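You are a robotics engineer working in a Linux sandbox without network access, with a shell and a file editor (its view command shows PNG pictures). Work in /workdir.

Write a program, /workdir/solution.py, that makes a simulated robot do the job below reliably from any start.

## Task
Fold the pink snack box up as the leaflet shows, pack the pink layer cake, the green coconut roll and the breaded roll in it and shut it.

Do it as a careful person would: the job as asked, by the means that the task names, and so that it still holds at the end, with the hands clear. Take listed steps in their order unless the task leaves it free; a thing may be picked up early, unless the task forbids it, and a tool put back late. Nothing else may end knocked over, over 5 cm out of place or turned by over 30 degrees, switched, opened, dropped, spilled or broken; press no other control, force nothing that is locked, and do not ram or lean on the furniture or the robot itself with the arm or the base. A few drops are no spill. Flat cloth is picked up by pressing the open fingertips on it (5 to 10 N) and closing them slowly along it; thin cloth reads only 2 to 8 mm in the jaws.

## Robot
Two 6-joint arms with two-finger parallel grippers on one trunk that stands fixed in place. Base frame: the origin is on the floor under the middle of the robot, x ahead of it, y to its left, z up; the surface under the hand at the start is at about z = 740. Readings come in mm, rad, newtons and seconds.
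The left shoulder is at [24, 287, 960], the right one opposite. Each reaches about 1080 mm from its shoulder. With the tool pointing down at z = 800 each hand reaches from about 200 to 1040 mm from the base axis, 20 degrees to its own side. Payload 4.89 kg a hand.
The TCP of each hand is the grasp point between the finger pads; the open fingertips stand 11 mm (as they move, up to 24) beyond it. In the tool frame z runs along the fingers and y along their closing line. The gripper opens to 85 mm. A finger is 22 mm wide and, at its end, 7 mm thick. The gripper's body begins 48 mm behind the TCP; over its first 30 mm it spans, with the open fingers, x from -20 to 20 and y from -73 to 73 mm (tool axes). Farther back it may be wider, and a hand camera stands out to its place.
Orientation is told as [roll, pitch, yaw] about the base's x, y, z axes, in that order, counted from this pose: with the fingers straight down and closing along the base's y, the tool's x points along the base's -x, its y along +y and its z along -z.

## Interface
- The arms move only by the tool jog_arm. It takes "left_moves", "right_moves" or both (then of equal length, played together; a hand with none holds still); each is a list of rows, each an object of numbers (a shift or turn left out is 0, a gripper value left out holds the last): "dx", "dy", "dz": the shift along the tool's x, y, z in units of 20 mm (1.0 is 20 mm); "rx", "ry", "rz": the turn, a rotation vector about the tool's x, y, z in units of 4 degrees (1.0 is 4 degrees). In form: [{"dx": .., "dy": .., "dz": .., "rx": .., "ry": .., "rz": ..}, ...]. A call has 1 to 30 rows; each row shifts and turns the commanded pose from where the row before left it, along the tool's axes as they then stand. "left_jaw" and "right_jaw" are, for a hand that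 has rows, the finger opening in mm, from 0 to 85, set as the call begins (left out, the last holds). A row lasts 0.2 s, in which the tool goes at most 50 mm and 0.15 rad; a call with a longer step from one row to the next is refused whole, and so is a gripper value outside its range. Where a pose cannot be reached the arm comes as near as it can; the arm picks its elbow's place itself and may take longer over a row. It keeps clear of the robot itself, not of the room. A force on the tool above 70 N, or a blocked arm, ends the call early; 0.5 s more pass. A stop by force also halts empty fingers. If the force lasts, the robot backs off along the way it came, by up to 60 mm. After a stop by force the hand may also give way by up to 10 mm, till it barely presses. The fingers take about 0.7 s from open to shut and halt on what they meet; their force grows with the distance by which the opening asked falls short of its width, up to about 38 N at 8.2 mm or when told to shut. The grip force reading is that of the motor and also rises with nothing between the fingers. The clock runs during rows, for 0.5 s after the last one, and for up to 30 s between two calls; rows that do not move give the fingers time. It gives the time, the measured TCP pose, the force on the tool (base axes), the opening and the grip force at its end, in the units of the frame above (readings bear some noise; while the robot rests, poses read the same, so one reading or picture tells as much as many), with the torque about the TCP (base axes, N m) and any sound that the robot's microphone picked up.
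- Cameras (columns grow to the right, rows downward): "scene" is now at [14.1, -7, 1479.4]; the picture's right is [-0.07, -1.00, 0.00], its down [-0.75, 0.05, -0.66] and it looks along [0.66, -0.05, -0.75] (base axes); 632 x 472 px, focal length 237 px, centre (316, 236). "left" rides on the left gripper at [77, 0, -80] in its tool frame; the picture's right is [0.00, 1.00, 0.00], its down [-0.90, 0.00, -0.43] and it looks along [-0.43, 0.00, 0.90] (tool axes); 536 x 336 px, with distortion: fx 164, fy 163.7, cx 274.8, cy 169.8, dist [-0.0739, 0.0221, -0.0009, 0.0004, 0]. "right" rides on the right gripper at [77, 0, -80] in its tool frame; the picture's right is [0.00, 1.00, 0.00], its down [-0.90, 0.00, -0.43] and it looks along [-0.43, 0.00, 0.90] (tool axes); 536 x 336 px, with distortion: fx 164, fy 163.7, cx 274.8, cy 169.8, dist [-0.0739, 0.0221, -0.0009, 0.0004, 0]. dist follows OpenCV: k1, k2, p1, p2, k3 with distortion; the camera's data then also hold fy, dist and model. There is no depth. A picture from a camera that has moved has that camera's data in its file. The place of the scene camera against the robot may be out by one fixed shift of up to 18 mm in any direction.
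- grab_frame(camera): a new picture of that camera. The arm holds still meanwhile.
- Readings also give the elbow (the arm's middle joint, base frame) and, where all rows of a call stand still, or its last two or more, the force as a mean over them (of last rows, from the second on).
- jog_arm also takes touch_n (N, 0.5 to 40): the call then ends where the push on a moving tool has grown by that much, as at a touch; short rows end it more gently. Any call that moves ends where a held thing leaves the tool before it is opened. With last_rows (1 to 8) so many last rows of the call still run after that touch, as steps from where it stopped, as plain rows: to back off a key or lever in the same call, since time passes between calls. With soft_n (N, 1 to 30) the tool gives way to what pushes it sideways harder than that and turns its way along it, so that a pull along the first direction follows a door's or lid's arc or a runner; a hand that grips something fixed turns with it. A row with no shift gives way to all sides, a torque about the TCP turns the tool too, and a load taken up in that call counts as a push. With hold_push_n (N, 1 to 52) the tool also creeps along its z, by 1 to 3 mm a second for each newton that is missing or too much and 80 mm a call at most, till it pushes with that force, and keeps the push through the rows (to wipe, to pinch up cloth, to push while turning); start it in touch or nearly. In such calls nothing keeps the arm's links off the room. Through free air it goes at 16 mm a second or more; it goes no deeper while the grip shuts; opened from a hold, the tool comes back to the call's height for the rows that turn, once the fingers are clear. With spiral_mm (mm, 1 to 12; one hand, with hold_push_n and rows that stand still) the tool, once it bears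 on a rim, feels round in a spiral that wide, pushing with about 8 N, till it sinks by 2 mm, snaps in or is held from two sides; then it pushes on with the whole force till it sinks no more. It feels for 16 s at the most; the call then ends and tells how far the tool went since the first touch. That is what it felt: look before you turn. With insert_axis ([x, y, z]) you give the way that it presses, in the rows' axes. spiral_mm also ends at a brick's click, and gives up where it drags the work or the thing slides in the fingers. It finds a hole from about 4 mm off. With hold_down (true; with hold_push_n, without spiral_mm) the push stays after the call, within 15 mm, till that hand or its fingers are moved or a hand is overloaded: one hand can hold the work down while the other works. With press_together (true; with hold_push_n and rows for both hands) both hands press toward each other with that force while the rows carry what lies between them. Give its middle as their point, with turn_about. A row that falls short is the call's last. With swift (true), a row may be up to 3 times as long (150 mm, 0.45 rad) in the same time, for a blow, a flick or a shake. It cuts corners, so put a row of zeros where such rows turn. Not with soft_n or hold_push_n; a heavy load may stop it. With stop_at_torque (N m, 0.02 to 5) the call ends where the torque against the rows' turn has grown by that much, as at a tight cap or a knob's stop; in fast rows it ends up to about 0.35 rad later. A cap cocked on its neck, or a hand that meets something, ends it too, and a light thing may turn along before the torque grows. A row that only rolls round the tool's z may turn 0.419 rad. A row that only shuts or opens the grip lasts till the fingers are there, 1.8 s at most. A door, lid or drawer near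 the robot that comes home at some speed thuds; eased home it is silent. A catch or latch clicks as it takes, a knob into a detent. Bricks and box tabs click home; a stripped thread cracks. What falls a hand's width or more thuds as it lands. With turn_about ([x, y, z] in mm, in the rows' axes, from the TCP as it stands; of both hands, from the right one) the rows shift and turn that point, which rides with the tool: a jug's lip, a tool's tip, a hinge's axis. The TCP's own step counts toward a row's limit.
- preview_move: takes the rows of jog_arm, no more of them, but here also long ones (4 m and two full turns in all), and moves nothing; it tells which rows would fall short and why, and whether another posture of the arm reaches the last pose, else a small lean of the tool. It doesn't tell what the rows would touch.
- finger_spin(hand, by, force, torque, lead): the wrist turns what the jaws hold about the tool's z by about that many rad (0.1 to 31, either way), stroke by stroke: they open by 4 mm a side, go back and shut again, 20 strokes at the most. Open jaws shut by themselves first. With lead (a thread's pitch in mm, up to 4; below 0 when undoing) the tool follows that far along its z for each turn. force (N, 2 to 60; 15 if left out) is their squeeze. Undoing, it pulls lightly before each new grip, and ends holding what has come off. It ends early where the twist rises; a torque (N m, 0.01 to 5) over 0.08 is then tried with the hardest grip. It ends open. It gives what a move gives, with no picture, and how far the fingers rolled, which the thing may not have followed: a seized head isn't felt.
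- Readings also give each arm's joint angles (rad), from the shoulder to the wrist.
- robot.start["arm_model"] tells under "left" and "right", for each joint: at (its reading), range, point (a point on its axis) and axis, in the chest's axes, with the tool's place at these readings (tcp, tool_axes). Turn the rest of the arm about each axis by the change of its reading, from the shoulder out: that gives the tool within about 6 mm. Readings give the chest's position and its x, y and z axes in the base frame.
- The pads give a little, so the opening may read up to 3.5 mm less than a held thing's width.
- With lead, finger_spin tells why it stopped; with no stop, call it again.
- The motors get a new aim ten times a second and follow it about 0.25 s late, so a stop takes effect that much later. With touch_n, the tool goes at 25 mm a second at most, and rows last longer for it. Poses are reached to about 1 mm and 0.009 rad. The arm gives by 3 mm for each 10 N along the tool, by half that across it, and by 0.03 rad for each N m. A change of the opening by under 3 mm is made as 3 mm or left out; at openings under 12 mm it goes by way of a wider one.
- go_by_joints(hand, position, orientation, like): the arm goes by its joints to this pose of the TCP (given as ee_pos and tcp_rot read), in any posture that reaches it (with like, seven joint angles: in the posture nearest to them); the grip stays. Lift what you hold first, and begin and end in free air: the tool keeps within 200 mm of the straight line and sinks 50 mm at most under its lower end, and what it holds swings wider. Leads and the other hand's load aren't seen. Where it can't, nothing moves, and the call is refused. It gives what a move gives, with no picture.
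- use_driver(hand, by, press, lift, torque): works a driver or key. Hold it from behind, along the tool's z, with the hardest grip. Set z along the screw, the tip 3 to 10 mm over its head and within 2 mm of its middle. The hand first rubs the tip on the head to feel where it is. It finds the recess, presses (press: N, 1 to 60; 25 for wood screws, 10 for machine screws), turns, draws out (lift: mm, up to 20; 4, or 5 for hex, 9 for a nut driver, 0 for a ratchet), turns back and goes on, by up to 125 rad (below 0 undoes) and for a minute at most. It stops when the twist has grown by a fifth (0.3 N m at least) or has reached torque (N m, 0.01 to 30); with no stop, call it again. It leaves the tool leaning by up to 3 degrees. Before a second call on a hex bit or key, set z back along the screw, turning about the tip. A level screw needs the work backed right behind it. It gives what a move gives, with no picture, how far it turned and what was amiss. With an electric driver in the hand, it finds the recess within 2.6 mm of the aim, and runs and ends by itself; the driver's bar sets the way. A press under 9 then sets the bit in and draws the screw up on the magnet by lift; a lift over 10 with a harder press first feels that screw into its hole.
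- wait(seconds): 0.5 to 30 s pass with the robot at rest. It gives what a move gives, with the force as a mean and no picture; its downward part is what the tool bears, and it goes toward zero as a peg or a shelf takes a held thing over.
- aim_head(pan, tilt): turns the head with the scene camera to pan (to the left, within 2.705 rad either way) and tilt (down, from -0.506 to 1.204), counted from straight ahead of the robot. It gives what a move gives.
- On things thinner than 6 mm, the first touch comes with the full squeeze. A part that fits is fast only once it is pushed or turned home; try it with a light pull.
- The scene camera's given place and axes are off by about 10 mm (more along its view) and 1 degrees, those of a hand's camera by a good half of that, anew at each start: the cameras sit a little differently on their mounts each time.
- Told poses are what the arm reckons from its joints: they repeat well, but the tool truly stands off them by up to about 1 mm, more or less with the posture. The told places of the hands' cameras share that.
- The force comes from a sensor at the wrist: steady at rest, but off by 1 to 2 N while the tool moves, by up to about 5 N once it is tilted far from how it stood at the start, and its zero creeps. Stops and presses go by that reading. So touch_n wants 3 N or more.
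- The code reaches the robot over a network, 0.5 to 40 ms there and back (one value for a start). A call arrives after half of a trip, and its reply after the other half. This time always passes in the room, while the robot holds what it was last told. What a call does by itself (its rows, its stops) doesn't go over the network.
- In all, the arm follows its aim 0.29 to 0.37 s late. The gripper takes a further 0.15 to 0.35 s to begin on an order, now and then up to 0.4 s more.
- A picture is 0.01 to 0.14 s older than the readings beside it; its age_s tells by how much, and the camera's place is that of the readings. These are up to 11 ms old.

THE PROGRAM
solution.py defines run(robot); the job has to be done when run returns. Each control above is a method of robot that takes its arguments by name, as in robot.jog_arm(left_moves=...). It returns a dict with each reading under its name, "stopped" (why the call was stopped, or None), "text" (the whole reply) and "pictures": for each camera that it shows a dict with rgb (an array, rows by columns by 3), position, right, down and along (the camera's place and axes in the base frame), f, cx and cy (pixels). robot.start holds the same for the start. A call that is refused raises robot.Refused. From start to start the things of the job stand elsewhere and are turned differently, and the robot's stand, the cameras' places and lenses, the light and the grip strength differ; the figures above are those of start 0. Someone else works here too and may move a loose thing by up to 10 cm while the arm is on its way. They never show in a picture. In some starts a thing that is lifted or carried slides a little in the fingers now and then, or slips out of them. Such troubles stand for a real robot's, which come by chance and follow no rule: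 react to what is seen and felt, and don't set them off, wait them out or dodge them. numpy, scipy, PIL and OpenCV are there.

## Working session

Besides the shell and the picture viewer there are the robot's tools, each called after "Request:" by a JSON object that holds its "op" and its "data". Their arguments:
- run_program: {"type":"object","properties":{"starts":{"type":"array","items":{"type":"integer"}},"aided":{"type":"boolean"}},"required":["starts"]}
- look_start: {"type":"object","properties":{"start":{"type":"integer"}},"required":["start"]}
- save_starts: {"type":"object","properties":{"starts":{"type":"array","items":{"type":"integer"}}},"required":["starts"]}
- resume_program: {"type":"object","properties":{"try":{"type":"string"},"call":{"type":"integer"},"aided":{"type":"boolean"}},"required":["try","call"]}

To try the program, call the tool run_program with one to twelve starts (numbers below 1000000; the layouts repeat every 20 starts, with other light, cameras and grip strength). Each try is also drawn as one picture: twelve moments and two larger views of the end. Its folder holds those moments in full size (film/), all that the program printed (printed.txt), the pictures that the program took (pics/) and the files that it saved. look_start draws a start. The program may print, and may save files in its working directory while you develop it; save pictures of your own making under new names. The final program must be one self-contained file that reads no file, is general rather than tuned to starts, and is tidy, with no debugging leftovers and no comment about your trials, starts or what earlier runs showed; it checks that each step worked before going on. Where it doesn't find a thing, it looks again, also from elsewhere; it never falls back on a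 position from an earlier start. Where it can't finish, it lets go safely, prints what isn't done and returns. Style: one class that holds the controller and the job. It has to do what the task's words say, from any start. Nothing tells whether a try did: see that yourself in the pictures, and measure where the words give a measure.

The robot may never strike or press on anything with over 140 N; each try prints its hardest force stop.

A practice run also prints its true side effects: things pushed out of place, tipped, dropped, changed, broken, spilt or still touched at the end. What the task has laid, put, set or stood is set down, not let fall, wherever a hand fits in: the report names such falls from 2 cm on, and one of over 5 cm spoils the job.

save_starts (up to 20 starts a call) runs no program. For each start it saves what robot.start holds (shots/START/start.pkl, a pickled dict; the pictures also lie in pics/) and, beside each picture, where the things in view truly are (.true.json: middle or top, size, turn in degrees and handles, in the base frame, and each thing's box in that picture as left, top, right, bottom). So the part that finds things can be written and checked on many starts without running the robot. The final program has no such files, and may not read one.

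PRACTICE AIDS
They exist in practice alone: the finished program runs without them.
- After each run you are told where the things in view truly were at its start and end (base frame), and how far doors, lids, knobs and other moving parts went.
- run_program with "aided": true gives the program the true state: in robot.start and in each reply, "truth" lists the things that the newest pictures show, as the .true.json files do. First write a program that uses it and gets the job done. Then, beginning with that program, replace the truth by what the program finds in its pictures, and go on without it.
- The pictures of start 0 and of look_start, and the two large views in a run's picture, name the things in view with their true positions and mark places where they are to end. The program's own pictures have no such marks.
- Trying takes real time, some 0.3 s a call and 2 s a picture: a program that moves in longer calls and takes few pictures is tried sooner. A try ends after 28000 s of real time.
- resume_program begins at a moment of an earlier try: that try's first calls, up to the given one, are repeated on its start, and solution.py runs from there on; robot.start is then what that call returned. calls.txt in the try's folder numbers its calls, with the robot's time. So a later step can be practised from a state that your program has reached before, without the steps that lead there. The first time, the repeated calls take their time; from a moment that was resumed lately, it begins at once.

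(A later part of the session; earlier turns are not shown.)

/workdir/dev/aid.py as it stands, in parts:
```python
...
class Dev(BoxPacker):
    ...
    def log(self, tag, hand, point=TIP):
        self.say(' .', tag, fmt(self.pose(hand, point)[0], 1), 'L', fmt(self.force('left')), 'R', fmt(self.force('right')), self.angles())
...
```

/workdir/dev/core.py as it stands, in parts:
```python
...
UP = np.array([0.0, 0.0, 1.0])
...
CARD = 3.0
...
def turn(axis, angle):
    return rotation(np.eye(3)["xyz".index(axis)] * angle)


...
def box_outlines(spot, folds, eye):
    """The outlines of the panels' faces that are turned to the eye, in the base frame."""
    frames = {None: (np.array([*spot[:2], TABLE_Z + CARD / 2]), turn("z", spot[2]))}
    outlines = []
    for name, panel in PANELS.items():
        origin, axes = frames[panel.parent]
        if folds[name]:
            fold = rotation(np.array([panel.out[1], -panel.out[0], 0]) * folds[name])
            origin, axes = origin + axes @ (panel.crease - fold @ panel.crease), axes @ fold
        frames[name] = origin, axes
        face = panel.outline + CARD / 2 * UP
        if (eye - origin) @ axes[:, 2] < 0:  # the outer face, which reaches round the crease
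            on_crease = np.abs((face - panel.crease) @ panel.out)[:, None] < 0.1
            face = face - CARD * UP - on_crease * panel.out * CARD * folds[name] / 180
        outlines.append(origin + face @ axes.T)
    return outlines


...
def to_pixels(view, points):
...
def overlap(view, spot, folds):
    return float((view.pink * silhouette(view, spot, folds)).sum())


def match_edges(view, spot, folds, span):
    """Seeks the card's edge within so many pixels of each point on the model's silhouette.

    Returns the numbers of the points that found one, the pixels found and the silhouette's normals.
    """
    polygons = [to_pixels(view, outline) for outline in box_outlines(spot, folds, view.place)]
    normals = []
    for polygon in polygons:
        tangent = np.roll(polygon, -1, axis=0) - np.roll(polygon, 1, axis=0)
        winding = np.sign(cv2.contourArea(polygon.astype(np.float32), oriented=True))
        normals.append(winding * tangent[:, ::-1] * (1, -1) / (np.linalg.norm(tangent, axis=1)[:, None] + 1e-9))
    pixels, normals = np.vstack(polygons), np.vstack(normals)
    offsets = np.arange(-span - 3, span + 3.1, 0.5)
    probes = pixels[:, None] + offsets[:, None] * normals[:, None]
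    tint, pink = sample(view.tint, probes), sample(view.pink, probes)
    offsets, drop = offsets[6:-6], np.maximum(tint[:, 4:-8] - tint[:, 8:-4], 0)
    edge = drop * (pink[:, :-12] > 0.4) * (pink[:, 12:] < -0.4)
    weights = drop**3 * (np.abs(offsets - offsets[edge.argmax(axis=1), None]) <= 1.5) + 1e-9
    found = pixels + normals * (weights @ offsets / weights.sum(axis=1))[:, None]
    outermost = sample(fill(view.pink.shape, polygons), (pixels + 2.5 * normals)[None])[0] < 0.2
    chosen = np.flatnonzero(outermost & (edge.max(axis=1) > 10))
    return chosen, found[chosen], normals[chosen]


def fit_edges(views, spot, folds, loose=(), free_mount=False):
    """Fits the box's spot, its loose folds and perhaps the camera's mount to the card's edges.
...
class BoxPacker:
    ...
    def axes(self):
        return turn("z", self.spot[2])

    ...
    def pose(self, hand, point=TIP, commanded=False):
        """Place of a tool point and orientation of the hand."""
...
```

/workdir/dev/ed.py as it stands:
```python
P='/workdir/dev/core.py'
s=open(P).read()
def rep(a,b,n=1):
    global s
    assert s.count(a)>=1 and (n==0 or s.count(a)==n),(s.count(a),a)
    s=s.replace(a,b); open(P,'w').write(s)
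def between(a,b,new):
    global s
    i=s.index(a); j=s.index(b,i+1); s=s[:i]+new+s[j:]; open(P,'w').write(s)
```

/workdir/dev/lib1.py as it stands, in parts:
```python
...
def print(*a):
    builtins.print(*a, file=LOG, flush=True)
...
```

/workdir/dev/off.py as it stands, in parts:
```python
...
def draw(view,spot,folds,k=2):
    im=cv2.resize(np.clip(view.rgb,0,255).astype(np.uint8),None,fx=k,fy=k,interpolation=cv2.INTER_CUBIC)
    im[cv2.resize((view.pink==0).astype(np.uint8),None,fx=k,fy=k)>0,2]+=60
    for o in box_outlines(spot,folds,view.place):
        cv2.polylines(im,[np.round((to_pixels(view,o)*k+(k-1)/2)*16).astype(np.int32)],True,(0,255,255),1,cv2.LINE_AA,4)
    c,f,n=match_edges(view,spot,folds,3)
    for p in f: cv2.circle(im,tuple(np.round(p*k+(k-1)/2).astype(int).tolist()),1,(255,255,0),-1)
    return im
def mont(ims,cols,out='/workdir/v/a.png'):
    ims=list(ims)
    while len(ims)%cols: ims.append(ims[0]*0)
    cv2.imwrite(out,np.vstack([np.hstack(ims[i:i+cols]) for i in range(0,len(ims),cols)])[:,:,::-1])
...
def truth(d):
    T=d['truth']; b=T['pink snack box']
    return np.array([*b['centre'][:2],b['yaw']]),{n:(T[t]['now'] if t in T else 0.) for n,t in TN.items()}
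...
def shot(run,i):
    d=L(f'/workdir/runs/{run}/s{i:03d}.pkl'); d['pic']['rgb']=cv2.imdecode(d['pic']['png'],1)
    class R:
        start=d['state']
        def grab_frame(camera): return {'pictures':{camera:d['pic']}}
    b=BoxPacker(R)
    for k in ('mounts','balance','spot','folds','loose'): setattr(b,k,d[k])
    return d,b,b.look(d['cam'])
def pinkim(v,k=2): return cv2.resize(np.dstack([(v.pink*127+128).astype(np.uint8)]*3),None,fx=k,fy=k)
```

Request:
{"op": "resume_program", "data": {"try": "059_start15", "call": 409, "aided": true}}

```text
start 15: the program ran to its end; ended at 992 s after 48 calls; force stops 0; side effects: none; picture: runs/061_start15/film.png
truly, at the start (base frame, mm): pink snack box middle [673.0, -37.0, 741.0], turned -5.0 degrees; pink layer cake middle [617.0, -308.0, 754.0], turned -93.0 degrees; pink snack box inside top [673.0, -35.0, 743.0], turned -5.0 degrees; green coconut roll middle [692.0, -307.0, 755.0], turned -89.0 degrees; breaded roll middle [767.0, -305.0, 755.0], turned -85.0 degrees; pink snack box left back ear middle [570.0, 64.0, 741.0], turned to 0.0 degrees (shut 90.0, open 0.0); pink snack box left side middle [562.0, -27.0, 741.0], turned to -0.0 degrees (shut 90.0, open 0.0); steel cake dish middle [692.0, -307.0, 744.0], turned -89.0 degrees; pink snack box left lid wing middle [589.0, 152.0, 741.0], turned to 0.0 degrees (shut 90.0, open 0.0); pink snack box back wall middle [681.0, 55.0, 741.0], turned to -0.0 degrees (shut 90.0, open 0.0); pink snack box lid middle [689.0, 141.0, 741.0], turned to -0.0 degrees (shut 90.0, open 0.0); pink snack box inner wall middle [660.0, -184.0, 741.0], turned to -0.0 degrees (shut 90.0, open 0.0); pink snack box left front ear middle [554.0, -119.0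, 741.0], turned to -0.0 degrees (shut 90.0, open 0.0); pink snack box wall top middle [663.0, -156.0, 741.0], turned to -0.0 degrees (shut 90.0, open 0.0); pink snack box lid flap middle [696.0, 222.0, 741.0], turned to 0.0 degrees (shut 90.0, open 0.0); pink snack box front wall middle [665.0, -128.0, 741.0], turned to -0.0 degrees (shut 90.0, open 0.0)
truly, at the end (base frame, mm): pink snack box wall top middle [650.0, -95.0, 791.0], turned to 93.6 degrees (shut 90.0, open 0.0); pink snack box front wall middle [650.0, -99.0, 767.0], turned to 89.5 degrees (shut 90.0, open 0.0); pink snack box inner wall middle [650.0, -91.0, 766.0], turned to 85.6 degrees (shut 90.0, open 0.0); pink snack box lid flap middle [650.0, -87.0, 766.0], turned to 85.2 degrees (shut 90.0, open 0.0); pink snack box lid middle [650.0, -25.0, 789.0], turned to 94.5 degrees (shut 90.0, open 0.0); pink snack box left side middle [564.0, -32.0, 767.0], turned to 90.0 degrees (shut 90.0, open 0.0); pink snack box right side middle [737.0, -32.0, 767.0], turned to 90.0 degrees (shut 90.0, open 0.0); pink snack box back wall middle [650.0, 36.0, 767.0], turned to 87.7 degrees (shut 90.0, open 0.0); steel cake dish middle [692.0, -307.0, 744.0], turned -89.0 degrees; leaflet middle [969.0, -51.0, 873.0], turned -91.0 degrees
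truly, parts that move: pink snack box left back ear turns from 90 (shut) to 0 (open) degrees: 0 at the start, 0 to 95.3 on the way, 90.4 at the end; pink snack box left side turns from 90 (shut) to 0 (open) degrees: -0 at the start, -0 to 90 on the way, 90 at the end; pink snack box left lid wing turns from 90 (shut) to 0 (open) degrees: 0 at the start, 0 to 93.7 on the way, 93.7 at the end; pink snack box back wall turns from 90 (shut) to 0 (open) degrees: -0 at the start, -0 to 90.7 on the way, 87.7 at the end; pink snack box lid turns from 90 (shut) to 0 (open) degrees: -0 at the start, -0 to 94.5 on the way, 94.5 at the end; pink snack box inner wall turns from 90 (shut) to 0 (open) degrees: -0 at the start, -0 to 85.6 on the way, 85.6 at the end; pink snack box left front ear turns from 90 (shut) to 0 (open) degrees: -0 at the start, -0 to -0 on the way, -0 at the end; pink snack box wall top turns from 90 (shut) to 0 (open) degrees: -0 at the start, -0 to 93.6 on the way, 93.6 at the end
```

```bash
cd /workdir; dev/pr
```

```text
/workdir/runs/061_start15
834 == shut_lid call 409
840 fit 1 r err -0.5,-1.1,0.0
852 fit 2 l err -0.2,3.7,0.1
867 . swung -0.3,28.2,82.6 L 1,3,4 R -0,-2,12 FW=90 WT=94 IW=86 BW=91 LID=56 FLA=62 FS=90 FBE=95 FWG=94 NBE=95 NWG=94 (650,-31,0)
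872 . low -0.1,41.7,63.0 L 1,1,5 R 1,0,-1 LID=70 (650,-32,0)
877 . push -1.1,-50.1,53.1 L 0,3,8 R -2,-3,7 LID=67 FLA=103
878 . lower -0.1,42.7,61.1 L -0,1,7 R -2,-2,9 BW=89 LID=75 FLA=99
880 . lean -1.1,-50.8,56.2 L -1,1,7 R -0,-2,1 FLA=97
884 . shut -0.3,42.9,54.3 L 1,0,1 R -0,-0,2 LID=94 FLA=85 FBE=90 NBE=90
891 . free -0.2,43,54.2 L 1,0,1 R 0,0,-1 
895 fit 3 r err -0.5,2,-0.1 BW 91/88 LID 88/94 FLA 88/85
911 . press -0,-24.8,53.1 L 1,1,1 R 1,1,-1 NS=90
930 fit 4 r err -0.3,0.2,-0.4 BW 88/88 LID 91/94 FLA 88/85
992 . end 0.4,289.7,170.9 L 1,0,0 R 0,-1,-1 FW=90 WT=94 IW=86 BW=88 LID=94 FLA=85 FS=90 FWG=94 NS=90 NWG=94 (650,-32,0)
```

```bash
cd /workdir; cat > /tmp/a.py <<'E'
import sys; sys.path.insert(0,'/workdir/dev')
from off import *
ims=[]
for run,i in (('060_start15',1),('059_start3',54)):
    d,b,v=shot(run,i); ts,tf=truth(d)
    for dy in (-3,0,3):
        s,f,_,n=fit_edges([v],ts+(0,dy,0),b.folds,b.loose); print(run,n,s-ts,overlap(v,s,f))
    ims.append(np.clip(draw(v,ts,{**b.folds,**{k:x for k,x in tf.items() if x}},6)[650:1050,1000:2300]*1.5,0,255).astype(np.uint8))
    ims.append(pinkim(v,6)[650:850,1000:2300])
    print(v.tint[118:134,260:290].mean(1),to_pixels(v,np.array([*ts[:2],740])+turn('z',ts[2])@(0,-68.1,1.5)))
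mont([np.vstack(ims)],1)
E
python3 /tmp/a.py
```

```text
060_start15 143 [-0.2  2.   0.1] 7091.517578125
060_start15 145 [-0.2  2.   0.1] 7092.40673828125
060_start15 142 [-0.2  2.   0.1] 7092.47412109375
[-10.3 -10.3  -9.9  -9.8  -9.8  -9.7  -9.6  -9.5  -9.2  -8.6  -8.1  -8.2  -8.2  -7.9  -7.2  -6.4] [274.6 135.7]
059_start3 152 [-0.4 -2.   0.3] 6964.4150390625
059_start3 153 [-0.4 -2.   0.3] 6965.85888671875
059_start3 164 [-0.4 -2.   0.3] 6965.2197265625
[-6.5 -6.9 -6.8 -6.2 -6.2 -6.2 -6.  -5.7 -5.7 -6.  -6.3 -6.2 -5.3 -2.8  2.8 12.3] [270.9 133. ]
```

View /workdir/v/a.png

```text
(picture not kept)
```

```bash
cd /workdir; cat > /tmp/b.py <<'E'
import sys,re; sys.path.insert(0,'/workdir/dev')
from off import *
acc={}
for run in ('057_start0','058_start14','059_start3','059_start5','059_start8','059_start15'):
    stage=''
    for l in open(f'/workdir/runs/{run}/log.txt'):
        w=l.split()
        if w[1]=='==': stage=w[2]
        if w[1]=='fit':
            d,b,v=shot(run,int(w[2])); ts,tf=truth(d)
            s,f,_,n=fit_edges([v],ts+(1,1,0),b.folds,b.loose)
            acc.setdefault((stage,d['cam'],int(round(b.pose(d['cam'])[0][2]/25))*25),[]).append([*(s-ts),n])
for k,v in acc.items():
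    v=np.array(v); print(k,len(v),'min',v.min(0),'med',np.median(v,0),'max',v.max(0))
E
python3 /tmp/b.py; cd dev; python3 - <<'E'
from ed import *
between('        face = panel.outline + CARD / 2 * UP','        outlines.append','''        face = panel.outline + np.sign((eye - origin) @ axes[:, 2]) * CARD / 2 * UP
''')
rep('''    return chosen, found[chosen]''','''    chosen = chosen[np.unique(found[chosen] // 3, axis=0, return_index=True)[1]]  # thinned where they crowd
    return chosen, found[chosen]''')
E
echo; python3 /tmp/b.py
```

```text
('fold_side', 'right', 125) 40 min [ -0.9  -1.   -0.5 130. ] med [  0.2  -0.1   0.1 231.5] max [  1.1   1.1   0.6 278. ]
('fold_front_ear', 'right', 125) 12 min [ -1.1  -1.   -0.5 155. ] med [  0.1  -0.2   0.3 170. ] max [  0.8   0.7   0.5 190. ]
('lift_front_wall', 'right', 125) 6 min [ -0.7   1.2  -0.6 160. ] med [ -0.1   2.4   0.2 175.5] max [  0.8   3.1   0.4 185. ]
('roll_front_wall', 'right', 125) 6 min [ -0.2  -0.1  -0.5 105. ] med [  0.5   0.9   0.4 119.5] max [  1.4   1.8   0.6 128. ]
('fold_back_ear', 'right', 125) 6 min [ -0.6  -2.5  -0.7 117. ] med [ -0.1   1.    0.3 145. ] max [  0.8   2.    0.4 157. ]
('fold_back_ear', 'left', 150) 18 min [ -0.3  -1.2  -0.3 162. ] med [  0.6  -0.2   0.3 191. ] max [  1.9   0.9   0.7 225. ]
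('fold_wing', 'right', 125) 6 min [ -0.7  -1.   -0.6 112. ] med [  0.    1.    0.3 136. ] max [  0.8   2.1   0.4 162. ]
('fold_wing', 'left', 150) 18 min [ -0.7  -1.4  -0.7 149. ] med [ -0.   -0.2   0.2 171. ] max [  1.    0.8   0.5 184. ]
('fold_flap', 'left', 150) 8 min [ -0.6   0.2  -0.7 150. ] med [ -0.2   0.6  -0.2 160. ] max [  0.3   1.    0.5 175. ]
('lift_lid', 'right', 125) 6 min [ -0.8   0.4  -0.5 115. ] med [ -0.    1.    0.  139.5] max [  1.1   1.6   0.3 146. ]
('lift_lid', 'left', 150) 11 min [ -0.2  -4.1  -0.5 142. ] med [  0.3  -0.4   0.3 206. ] max [  1.1   1.4   0.7 226. ]
('lift_lid', 'left', 175) 1 min [  0.6   2.4   0.2 163. ] med [  0.6   2.4   0.2 163. ] max [  0.6   2.4   0.2 163. ]
('raise_back_wall', 'left', 175) 2 min [  0.    0.4  -0.  108. ] med [  0.2   0.7   0.  109. ] max [  0.3   0.9   0.1 110. ]
('raise_back_wall', 'left', 225) 6 min [ 0.2  0.5 -0.4 74. ] med [  0.6   2.4   0.4 196.5] max [  1.2   3.4   0.8 255. ]
('pack', 'right', 125) 23 min [ -0.6  -1.8  -0.5 119. ] med [  0.2   0.5   0.1 131. ] max [  1.    1.7   0.4 171. ]
('pack', 'right', 75) 22 min [-1.  -1.1 -0.5 34. ] med [ -0.2  -0.3   0.3 122. ] max [  0.9   1.3   0.6 171. ]
('pack', 'right', 100) 16 min [-0.7 -0.6 -0.4 87. ] med [-0.1 -0.1  0.3 90. ] max [ 0.4  0.8  0.6 94. ]
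('fold_flap', 'right', 125) 1 min [ -0.2  -1.8  -0.3 137. ] med [ -0.2  -1.8  -0.3 137. ] max [ -0.2  -1.8  -0.3 137. ]
('check_packed', 'right', 100) 5 min [-0.5 -0.6 -0.4 85. ] med [ 0.  -0.2  0.3 89. ] max [ 0.3  0.5  0.5 92. ]
('shut_lid', 'right', 125) 19 min [-1.8 -2.  -1.2 74. ] med [  0.3   0.7  -0.  155. ] max [  0.8   2.1   0.6 205. ]
('shut_lid', 'left', 225) 7 min [ -0.    0.1  -0.2 178. ] med [  0.5   3.    0.3 224. ] max [  1.1   5.4   0.5 274. ]

('fold_side', 'right', 125) 40 min [ -0.9  -1.   -0.5 113. ] med [  0.2  -0.1   0.2 185.5] max [  1.    1.1   0.6 202. ]
('fold_front_ear', 'right', 125) 12 min [ -1.3  -1.1  -0.5 128. ] med [ -0.1  -0.2   0.3 138.5] max [  0.7   0.6   0.6 160. ]
('lift_front_wall', 'right', 125) 6 min [ -0.7   0.2  -0.6 124. ] med [ -0.2   0.6   0.2 131.5] max [  0.8   1.6   0.4 136. ]
('roll_front_wall', 'right', 125) 6 min [-0.2 -2.6 -0.5 78. ] med [ 0.1 -1.1 -0.  84.5] max [ 1.1 -0.5  0.5 97. ]
('fold_back_ear', 'right', 125) 6 min [-0.7 -2.3 -0.6 91. ] med [ -0.   -1.2   0.2 106.5] max [  0.9  -0.7   0.5 118. ]
('fold_back_ear', 'left', 150) 18 min [ -0.3  -1.2  -0.2 131. ] med [  0.5  -0.2   0.3 148. ] max [  1.4   0.9   0.6 165. ]
('fold_wing', 'right', 125) 6 min [-0.7 -1.3 -0.6 85. ] med [  0.1  -1.1   0.2 109. ] max [  0.9   0.    0.4 114. ]
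('fold_wing', 'left', 150) 18 min [ -0.3  -1.5  -0.6 119. ] med [  0.1  -0.2   0.2 133. ] max [  1.1   0.8   0.5 149. ]
('fold_flap', 'left', 150) 8 min [ -0.5  -0.1  -0.7 104. ] med [ -0.1   0.4  -0.1 112.5] max [  0.4   0.8   0.5 124. ]
('lift_lid', 'right', 125) 6 min [-0.7 -1.7 -0.6 98. ] med [ -0.   -1.5  -0.2 106.5] max [  1.   -0.3   0.4 115. ]
('lift_lid', 'left', 150) 11 min [-0.3 -3.2 -0.5 68. ] med [  0.3   0.1   0.3 131. ] max [  1.1   1.4   0.7 145. ]
('lift_lid', 'left', 175) 1 min [ 0.4  3.3  0.2 75. ] med [ 0.4  3.3  0.2 75. ] max [ 0.4  3.3  0.2 75. ]
('raise_back_wall', 'left', 175) 2 min [ 0.2  1.6  0.1 28. ] med [ 0.3  1.9  0.1 28. ] max [ 0.5  2.1  0.1 28. ]
('raise_back_wall', 'left', 225) 6 min [ 0.3  0.5 -0.2 27. ] med [ 0.7  1.1  0.3 69. ] max [ 1.1  1.4  0.9 86. ]
('pack', 'right', 125) 23 min [-0.6 -2.1 -1.3 99. ] med [  0.2  -1.6  -0.1 106. ] max [  0.9   0.6   0.5 118. ]
('pack', 'right', 75) 22 min [-1.  -2.7 -0.4 31. ] med [-0.2 -0.4  0.3 88. ] max [  0.9   1.1   0.6 130. ]
('pack', 'right', 100) 16 min [-0.7 -2.2 -0.4 79. ] med [-0.1 -1.7  0.3 88. ] max [ 0.4 -1.1  0.6 93. ]
('fold_flap', 'right', 125) 1 min [ -0.1  -1.8  -0.1 111. ] med [ -0.1  -1.8  -0.1 111. ] max [ -0.1  -1.8  -0.1 111. ]
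('check_packed', 'right', 100) 5 min [-0.5 -2.4 -0.4 75. ] med [ 0.1 -2.1  0.2 89. ] max [ 0.2 -1.7  0.6 94. ]
('shut_lid', 'right', 125) 19 min [-0.8 -2.2 -1.  63. ] med [  0.1  -0.9  -0.4 110. ] max [  0.9   0.6   0.6 129. ]
('shut_lid', 'left', 225) 7 min [-0.2 -0.3 -0.3 56. ] med [ 0.6  1.6  0.2 70. ] max [ 1.3  5.4  0.6 77. ]
```

```bash
cd /workdir; wc -l dev/core.py; sed -n 1,420p dev/core.py
```

```text
1005 dev/core.py
"""Folds the pink snack box, packs the three snacks in it and shuts it.

One hand holds the card down while the other folds it with shut fingers, far enough past square
to spring back upright. The hand cameras follow the work: a jointed model of the card is fitted
to its outline, which gives the box's place and the angles of its folds.

Lengths are in mm and angles in degrees. The work is planned in the box frame: its origin lies on
the table under the middle of the box's floor, y points to the lid and z up.
"""
from collections import namedtuple

import cv2
import numpy as np
from scipy.optimize import least_squares
from scipy.spatial.transform import Rotation

TABLE_Z = 740.0
UP = np.array([0.0, 0.0, 1.0])

# The card: its thickness, the places of its creases and the lengths of its panels.
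CARD = 3.0
SIDE_X, WALL_Y, EAR_Y, WING_X, TAB_X = 86.6, 66.6, 63.2, 82.1, 47.0
WALL, WALL_TOP, INNER_WALL, LID, FLAP = 50.0, 6.8, 48.0, 123.2, 42.5
LID_Y, FLAP_Y, RIM_Z = WALL_Y + WALL, WALL_Y + WALL + LID, WALL + CARD
SIDES = {"far": 1, "near": -1}

# Colours, as they look once a camera is balanced on the card.
CARD_RGB = np.array([148.0, 105.0, 109.0])
TABLE_HUE = np.array([0.36, 0.34, 0.30])
Snack = namedtuple("Snack", "name length width hue rise")  # its hue shows this far above its middle
SNACKS = (
    Snack("pink layer cake", 66, 32, (0.53, 0.20, 0.27), 8),
    Snack("green coconut roll", 72, 30, (0.31, 0.52, 0.17), 2),
    Snack("breaded roll", 70, 32, (0.51, 0.34, 0.15), 2),
)
SNACK_Z, GRIP_Z, CARRY_Z = 14.5, 8.0, 70.0  # heights of a lying snack's middle and of the fingertips

# The hands. Points of the shut fingertips in the tool frame: the middle, the corner on the
# camera's side (heel) and the corner opposite (toe).
TIP = np.array([0.0, 0.0, 24.0])
HEEL = np.array([11.0, 0.0, 24.0])
TOE = np.array([-11.0, 0.0, 24.0])
FINGERS_DOWN = np.diag([-1.0, 1.0, -1.0])
ARM_STIFFNESS = 2.4  # N/mm
OUTWARD = {"left": 1, "right": -1}
OTHER = {"left": "right", "right": "left"}

Panel = namedtuple("Panel", "parent crease out outline")
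View = namedtuple("View", "place axes lens rgb hue tint pink")


class Setback(Exception):
    """A step did not go as it should."""


# ---------------------------------------------------------------------- geometry


def cos_sin(angle):
    return np.cos(np.radians(angle)), np.sin(np.radians(angle))


def rotation(vector):
    return cv2.Rodrigues(np.radians(vector))[0]


def turn(axis, angle):
    return rotation(np.eye(3)["xyz".index(axis)] * angle)


def sweep(first, last, step):
    return np.linspace(first, last, int(np.ceil(np.linalg.norm(last - first) / step)) + 1)


def across(hand, lean=0.0):
    """Fingers closing along x, the camera and the lean of the wrist to the hand's own side."""
    return turn("x", -OUTWARD[hand] * lean) @ turn("z", -90 * OUTWARD[hand]) @ FINGERS_DOWN


def along(hand, lean=0.0):
    """Fingers closing along y, the camera to the robot, the wrist leaning to the hand's own side."""
    return turn("x", -OUTWARD[hand] * lean) @ FINGERS_DOWN


def on_lid(wall, lid, radius):
    """The place on the lid's outside at a distance from its crease, for these two fold angles."""
    crease = (0, WALL_Y, CARD / 2) + turn("x", wall) @ (0, WALL, 0)
    return crease + turn("x", wall + lid) @ (0, radius, -CARD / 2)


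def finger_parts(opening):
    """The corners, in the tool frame, of blocks that enclose the fingers and their links."""
    pad = opening / 2
    finger = (pad - 2, 26), (pad + 13, 26), (pad - 2, -30), (pad + 20, -30)
    link = (pad, -20), (pad + 24, -20), (0, -70), (75, -55), (75, -70)
    return [
        np.array([(x, side * y, z) for y, z in section for x in (-depth, depth)])
        for section, depth in ((finger, 13), (link, 20))
        for side in (-1, 1)
    ]


def lay_out_blank():
    """The panels of the flat blank, each after the one that it hangs on."""
    panels = {}

    def add(name, parent, crease, out, corners):
        corners = np.array([(x, y, 0.0) for x, y in corners])
        outline = np.vstack([sweep(a, b, 4)[:-1] for a, b in zip(corners, np.roll(corners, -1, axis=0))])
        out = np.array([*out, 0.0])
        panels[name] = Panel(parent, crease * out, out, outline)

    def add_strip(name, parent, end, crease, length, half_width, taper=0.0, tab=()):
        half = [(half_width, crease)] + [(x, crease + length + y) for x, y in ((half_width - taper, 0), *tab)]
        add(name, parent, crease, (0, end), np.multiply(half + [(-x, y) for x, y in reversed(half)], (1, end)))

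    add_strip("floor", None, 1, -WALL_Y, 2 * WALL_Y, SIDE_X)
    add_strip("front wall", "floor", -1, WALL_Y, WALL, SIDE_X)
    add_strip("wall top", "front wall", -1, LID_Y, WALL_TOP, WING_X)
    tab = (TAB_X + 18, 0), (TAB_X + 16, CARD), (TAB_X - 16, CARD), (TAB_X - 18, 0)
    add_strip("inner wall", "wall top", -1, LID_Y + WALL_TOP, INNER_WALL, WING_X, tab=tab)
    add_strip("back wall", "floor", 1, WALL_Y, WALL, SIDE_X)
    add_strip("lid", "back wall", 1, LID_Y, LID, WING_X)
    add_strip("flap", "lid", 1, FLAP_Y, FLAP, 78, taper=14)
    for name, side in SIDES.items():
        wall = [(SIDE_X, -EAR_Y), (SIDE_X + WALL, -EAR_Y), (SIDE_X + WALL, EAR_Y), (SIDE_X, EAR_Y)]
        add(name + " side", "floor", SIDE_X, (side, 0), np.multiply(wall, (side, 1)))
        for ear_name, end, tip in ((" front ear", -1, 122.7), (" back ear", 1, 120.8)):
            ear = [(88.5, EAR_Y), (134.8, EAR_Y), (134.8, tip - 21), (130.5, tip - 10), (122, tip), (88.5, tip)]
            add(name + ear_name, name + " side", EAR_Y, (0, end), np.multiply(ear, (side, end)))
        wing = [(0, 121.5), (16.5, 130.5), (31, 147.5), (FLAP, 169), (FLAP, 217), (0, 233)]
        add(name + " wing", "lid", WING_X, (side, 0), np.add(wing, (WING_X, 0)) * (side, 1))
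    return panels


PANELS = lay_out_blank()


def box_outlines(spot, folds, eye):
    """The outlines of the panels' faces that are turned to the eye, in the base frame."""
    frames = {None: (np.array([*spot[:2], TABLE_Z + CARD / 2]), turn("z", spot[2]))}
    outlines = []
    for name, panel in PANELS.items():
        origin, axes = frames[panel.parent]
        if folds[name]:
            fold = rotation(np.array([panel.out[1], -panel.out[0], 0]) * folds[name])
            origin, axes = origin + axes @ (panel.crease - fold @ panel.crease), axes @ fold
        frames[name] = origin, axes
        face = panel.outline + np.sign((eye - origin) @ axes[:, 2]) * CARD / 2 * UP
        outlines.append(origin + face @ axes.T)
    return outlines


# ---------------------------------------------------------------------- pictures


def make_view(picture, balance):
    """A picture with its maps; "pink" is 1 on the card, -1 off it and 0 in the dark and on the rolls."""
    rgb = cv2.GaussianBlur((picture["rgb"] * balance).astype(np.float32), (0, 0), 0.7)
    brightness = rgb.sum(axis=2) + 1
    hue, tint = rgb / brightness[..., None], rgb @ np.float32([1.0, -2.5, 1.5])
    telling = np.clip((brightness - 110) / 50, 0, 1) * np.clip((hue[..., 2] - 0.2) / 0.04, 0, 1)
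    pink = np.clip((tint / brightness - 0.045) / 0.04, -1, 1) * telling
    axes = np.column_stack([picture["right"], picture["down"], picture["along"]])
    return View(np.array(picture["position"], float), axes, picture, rgb, hue, tint, pink)


def remounted(view, mount):
    """The view with its camera shifted and turned on its mount."""
    return view._replace(place=view.place + view.axes @ mount[:3], axes=view.axes @ rotation(mount[3:]))


def to_pixels(view, points):
    local = (points - view.place) @ view.axes
    depth = np.maximum(local[..., 2], 1.0)
    x, y = np.clip(local[..., 0] / depth, -4, 4), np.clip(local[..., 1] / depth, -4, 4)
    k1, k2, p1, p2, k3 = view.lens["dist"]
    r2 = np.minimum(x * x + y * y, 5.0)
    gain = 1 + r2 * (k1 + r2 * (k2 + r2 * k3))
    column = view.lens["f"] * (x * gain + 2 * p1 * x * y + p2 * (r2 + 2 * x * x)) + view.lens["cx"]
    row = view.lens["fy"] * (y * gain + 2 * p2 * x * y + p1 * (r2 + 2 * y * y)) + view.lens["cy"]
    return np.stack([column, row], axis=-1)


def sample(image, pixels):
    return cv2.remap(image, pixels.astype(np.float32), None, cv2.INTER_LINEAR)


def fill(shape, polygons):
    mask = np.zeros(shape, np.uint8)
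    for polygon in polygons:
        cv2.fillPoly(mask, [np.round(polygon * 16).astype(np.int32)], 1, shift=4)
    return mask.astype(np.float32)


def stencil_mean(chart, outlines, angle, pitch):
    """For each cell of a chart, the chart's mean inside the outlines when they are turned and laid there."""
    polygons = [outline[:, :2] @ turn("z", angle)[:2, :2].T / pitch for outline in outlines]
    half = int(np.abs(np.vstack(polygons)).max()) + 2
    stencil = fill((2 * half + 1, 2 * half + 1), [polygon + half for polygon in polygons])
    return cv2.filter2D(chart, -1, stencil / stencil.sum(), borderType=cv2.BORDER_CONSTANT)


def silhouette(view, spot, folds):
    return fill(view.pink.shape, [to_pixels(view, outline) for outline in box_outlines(spot, folds, view.place)])


def overlap(view, spot, folds):
    return float((view.pink * silhouette(view, spot, folds)).sum())


def match_edges(view, spot, folds, span):
    """Seeks the card's edge within so many pixels of each point on the model's silhouette.

    Returns the numbers of the points that found one, the pixels found and the silhouette's normals.
    """
    polygons = [to_pixels(view, outline) for outline in box_outlines(spot, folds, view.place)]
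    normals = []
    for polygon in polygons:
        tangent = np.roll(polygon, -1, axis=0) - np.roll(polygon, 1, axis=0)
        winding = np.sign(cv2.contourArea(polygon.astype(np.float32), oriented=True))
        normals.append(winding * tangent[:, ::-1] * (1, -1) / (np.linalg.norm(tangent, axis=1)[:, None] + 1e-9))
    pixels, normals = np.vstack(polygons), np.vstack(normals)
    offsets = np.arange(-span - 3, span + 3.1, 0.5)
    probes = pixels[:, None] + offsets[:, None] * normals[:, None]
    tint, pink = sample(view.tint, probes), sample(view.pink, probes)
    offsets, drop = offsets[6:-6], np.maximum(tint[:, 4:-8] - tint[:, 8:-4], 0)
    edge = drop * (pink[:, :-12] > 0.4) * (pink[:, 12:] < -0.4)
    weights = drop**3 * (np.abs(offsets - offsets[edge.argmax(axis=1), None]) <= 1.5) + 1e-9
    found = pixels + normals * (weights @ offsets / weights.sum(axis=1))[:, None]
    outermost = sample(fill(view.pink.shape, polygons), (pixels + 2.5 * normals)[None])[0] < 0.2
    chosen = np.flatnonzero(outermost & (edge.max(axis=1) > 10))
    chosen = chosen[np.unique(found[chosen] // 3, axis=0, return_index=True)[1]]  # thinned where they crowd
    return chosen, found[chosen], normals[chosen]


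def fit_edges(views, spot, folds, loose=(), free_mount=False):
    """Fits the box's spot, its loose folds and perhaps the camera's mount to the card's edges.

    Returns these three and the number of edge points that agree with them.
    """
    guess = np.array([*spot, *[folds[name] for name in loose], *np.zeros(6 * free_mount)], float)
    leeway = np.array([1.5, 1.5, 1] + [6] * len(loose) + [6, 6, 8, 1, 1, 1] * free_mount)

    def unpack(changes):
        values = guess + leeway * changes
        return values[:3], {**folds, **dict(zip(loose, values[3:]))}, values[-6:] if free_mount else np.zeros(6)

    def misfit(changes, matches):
        spot, folds, mount = unpack(changes)
        gaps = [changes]
        for view, (chosen, found, normals) in zip(views, matches):
            points = np.vstack(box_outlines(spot, folds, view.place))[chosen]
            gaps.append(((to_pixels(remounted(view, mount), points) - found) * normals).sum(axis=1))
        return np.concatenate(gaps)

    changes = np.zeros(len(guess))
    for span in (14, 8, 4, 3):
        spot, folds, mount = unpack(changes)
        matches = [match_edges(remounted(view, mount), spot, folds, span) for view in views]
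        result = least_squares(misfit, changes, args=(matches,), loss="cauchy", f_scale=span / 5, ftol=1e-4)
        changes = result.x
    return *unpack(changes), int((np.abs(result.fun[len(guess) :]) < 1.2).sum())


def snack_map(view, snack):
    """How strongly each pixel shows the snack's colour."""
    way = snack.hue - TABLE_HUE
    off = view.hue - TABLE_HUE
    share = off @ way / (way @ way)
    stray = np.linalg.norm(off - share[..., None] * way, axis=2) / np.linalg.norm(way)
    return (np.clip(2 * (share - stray) - 0.7, 0, 1) * view.rgb.sum(axis=2) / 260).astype(np.float32)


class BoxPacker:
    def __init__(self, robot):
        self.robot = robot
        self.state = robot.start
        self.aims = {}  # commanded poses of the hands that press on something
        self.tare = {hand: np.zeros(3) for hand in OUTWARD}
        self.mounts = {hand: np.zeros(6) for hand in OUTWARD}
        self.balance = {hand: np.ones(3) for hand in OUTWARD}
        self.spot = np.zeros(3)  # x, y and turn of the box in the base frame
        self.work_spot = None
        self.folds = dict.fromkeys(PANELS, 0.0)
        self.loose = ()  # the folds that are being worked on
        self.snack_places = {}  # where the snacks were last seen, in the base frame
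        self.slips = dict.fromkeys(SNACKS, 0)
        self.holder = None
        self.clicks = 0
        self.setbacks = 0

    @property
    def origin(self):
        return np.array([*self.spot[:2], TABLE_Z])

    @property
    def axes(self):
        return turn("z", self.spot[2])

    def to_base(self, places):
        return self.origin + np.asarray(places) @ self.axes.T

    def to_box(self, places):
        return (places - self.origin) @ self.axes

    # ------------------------------------------------------------------ moving

    def pose(self, hand, point=TIP, commanded=False):
        """Place of a tool point and orientation of the hand."""
        if commanded and hand in self.aims:
            tcp, axes = self.aims[hand]
        else:
            tcp = np.array(self.state[hand + "_ee_pos"], float)
            axes = Rotation.from_euler("xyz", self.state[hand + "_tcp_rot"]).as_matrix() @ FINGERS_DOWN
        return self.to_box(tcp + axes @ point), self.axes.T @ axes

    def force(self, hand):
        return self.axes.T @ (np.array(self.state[hand + "_force"]) - self.tare[hand])

    def zero_force(self, hand):
        self.tare[hand] = np.array(self.state[hand + "_force"], float)

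    def plan_rows(self, hand, path, point, step):
        """Rows that lead the tool point along the path of places or (place, orientation) pairs."""
        place, axes = self.pose(hand, point, commanded=True)
        rows = []
        for waypoint in path:
            goal, goal_axes = waypoint if len(waypoint) == 2 else (waypoint, axes)
            shift = np.asarray(goal, float) - place
            spin = Rotation.from_matrix(axes.T @ goal_axes).as_rotvec(degrees=True)
            count = max(1, int(np.ceil(max(np.linalg.norm(shift) / step, np.linalg.norm(spin) / 7))))
            for _ in range(count):
                turned = axes @ rotation(spin / count)
                stride = axes.T @ (shift / count + (axes - turned) @ point)
                values = [*(stride / 20), *(spin / count / 4)]
                rows.append(dict(zip(("dx", "dy", "dz", "rx", "ry", "rz"), map(float, values))))
                axes = turned
            place = place + shift
        self.aims[hand] = self.to_base(place - axes @ point), self.axes @ axes
        return rows

    def take_reply(self, reply):
        self.state = reply
        self.clicks += sum(line.count("click") for line in reply["text"].splitlines() if line.startswith("heard"))

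    def jog(self, **order):
        try:
            self.take_reply(self.robot.jog_arm(**order))
            trouble = self.state["stopped"]
        except self.robot.Refused as refusal:
            trouble = f"a move was refused: {refusal}"
        if trouble:
            self.aims.clear()
            raise Setback(trouble)

    def move(self, hand, *path, point=TIP, step=30.0, pressing=False, **options):
        """Moves one hand. A move that ends pressing keeps its commanded pose for the next one."""
        rows = self.plan_rows(hand, path, point, step)
        for first in range(0, len(rows), 30):
            self.jog(**{hand + "_moves": rows[first : first + 30]}, **options)
        if not pressing:
            del self.aims[hand]

    def shift(self, hand, by, **options):
        self.move(hand, self.pose(hand, commanded=True)[0] + by, **options)

    def wait(self, seconds):
        self.take_reply(self.robot.wait(seconds=seconds))

    def travel(self, hand, place, axes, point=TIP, jaw=0.0, height=100.0, **descent):
        """Goes up, over and down to a place; the fingers change only once they are up."""
        here, height = self.pose(hand, point)[0], max(height, place[2])
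        if here[2] < height - 3:
            self.move(hand, (*here[:2], height), point=point)
        self.move(hand, ((*place[:2], height), axes), point=point, **{hand + "_jaw": float(jaw)})
        if place[2] < height:
            self.move(hand, (place, axes), point=point, step=20, **descent)

    def stand_by(self, hand):
        self.travel(hand, (0, 290, 170) if hand == "left" else (0, -170, 130), across(hand, 12))

    def bear(self, hand, load, sideways=(0.0, 0.0, 0.0)):
        """Trims a pressing hand till it pushes down with the load and sideways as asked."""
        for _ in range(4):
            error = self.force(hand) + sideways - load * UP
            if np.linalg.norm(error) < 2.5:
                return
            self.shift(hand, np.clip(error / (1.2 * ARM_STIFFNESS), -5, 5), step=3, pressing=True)

    def press_on(self, hand, place, lean, load, point):
        """Comes down on a place with shut fingers and presses it against the table."""
        self.travel(hand, place + 4 * UP, across(hand, lean), point, touch_n=8)
        self.zero_force(hand)
        self.move(hand, place - 0.6 * load / ARM_STIFFNESS * UP, point=point, step=3, pressing=True)
        self.bear(hand, load)

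    def ease_off(self, hand):
        self.move(hand, self.pose(hand)[0], self.pose(hand)[0] + 8 * UP, step=4)

    def let_go(self):
        """Takes both hands off the work, the one that holds it last."""
        last, self.holder = self.holder or "left", None
        for hand in (OTHER[last], last):
            if hand in self.aims:
                self.ease_off(hand)
            self.stand_by(hand)

    # ------------------------------------------------------------------ looking

    def look(self, hand):
        """A new view from a hand's camera, in which nothing is concluded where fingers may be."""
        picture = self.robot.grab_frame(camera=hand)["pictures"][hand]
        view = remounted(make_view(picture, self.balance[hand]), self.mounts[hand])
        hulls = []
        for owner in OUTWARD:
            tcp, axes = self.pose(owner, np.zeros(3))
            for corners in finger_parts(self.state[owner + "_gripper_width"]):
                pixels = to_pixels(view, self.to_base(tcp + corners @ axes.T))
                hulls.append(cv2.convexHull(pixels.astype(np.float32))[:, 0])
```

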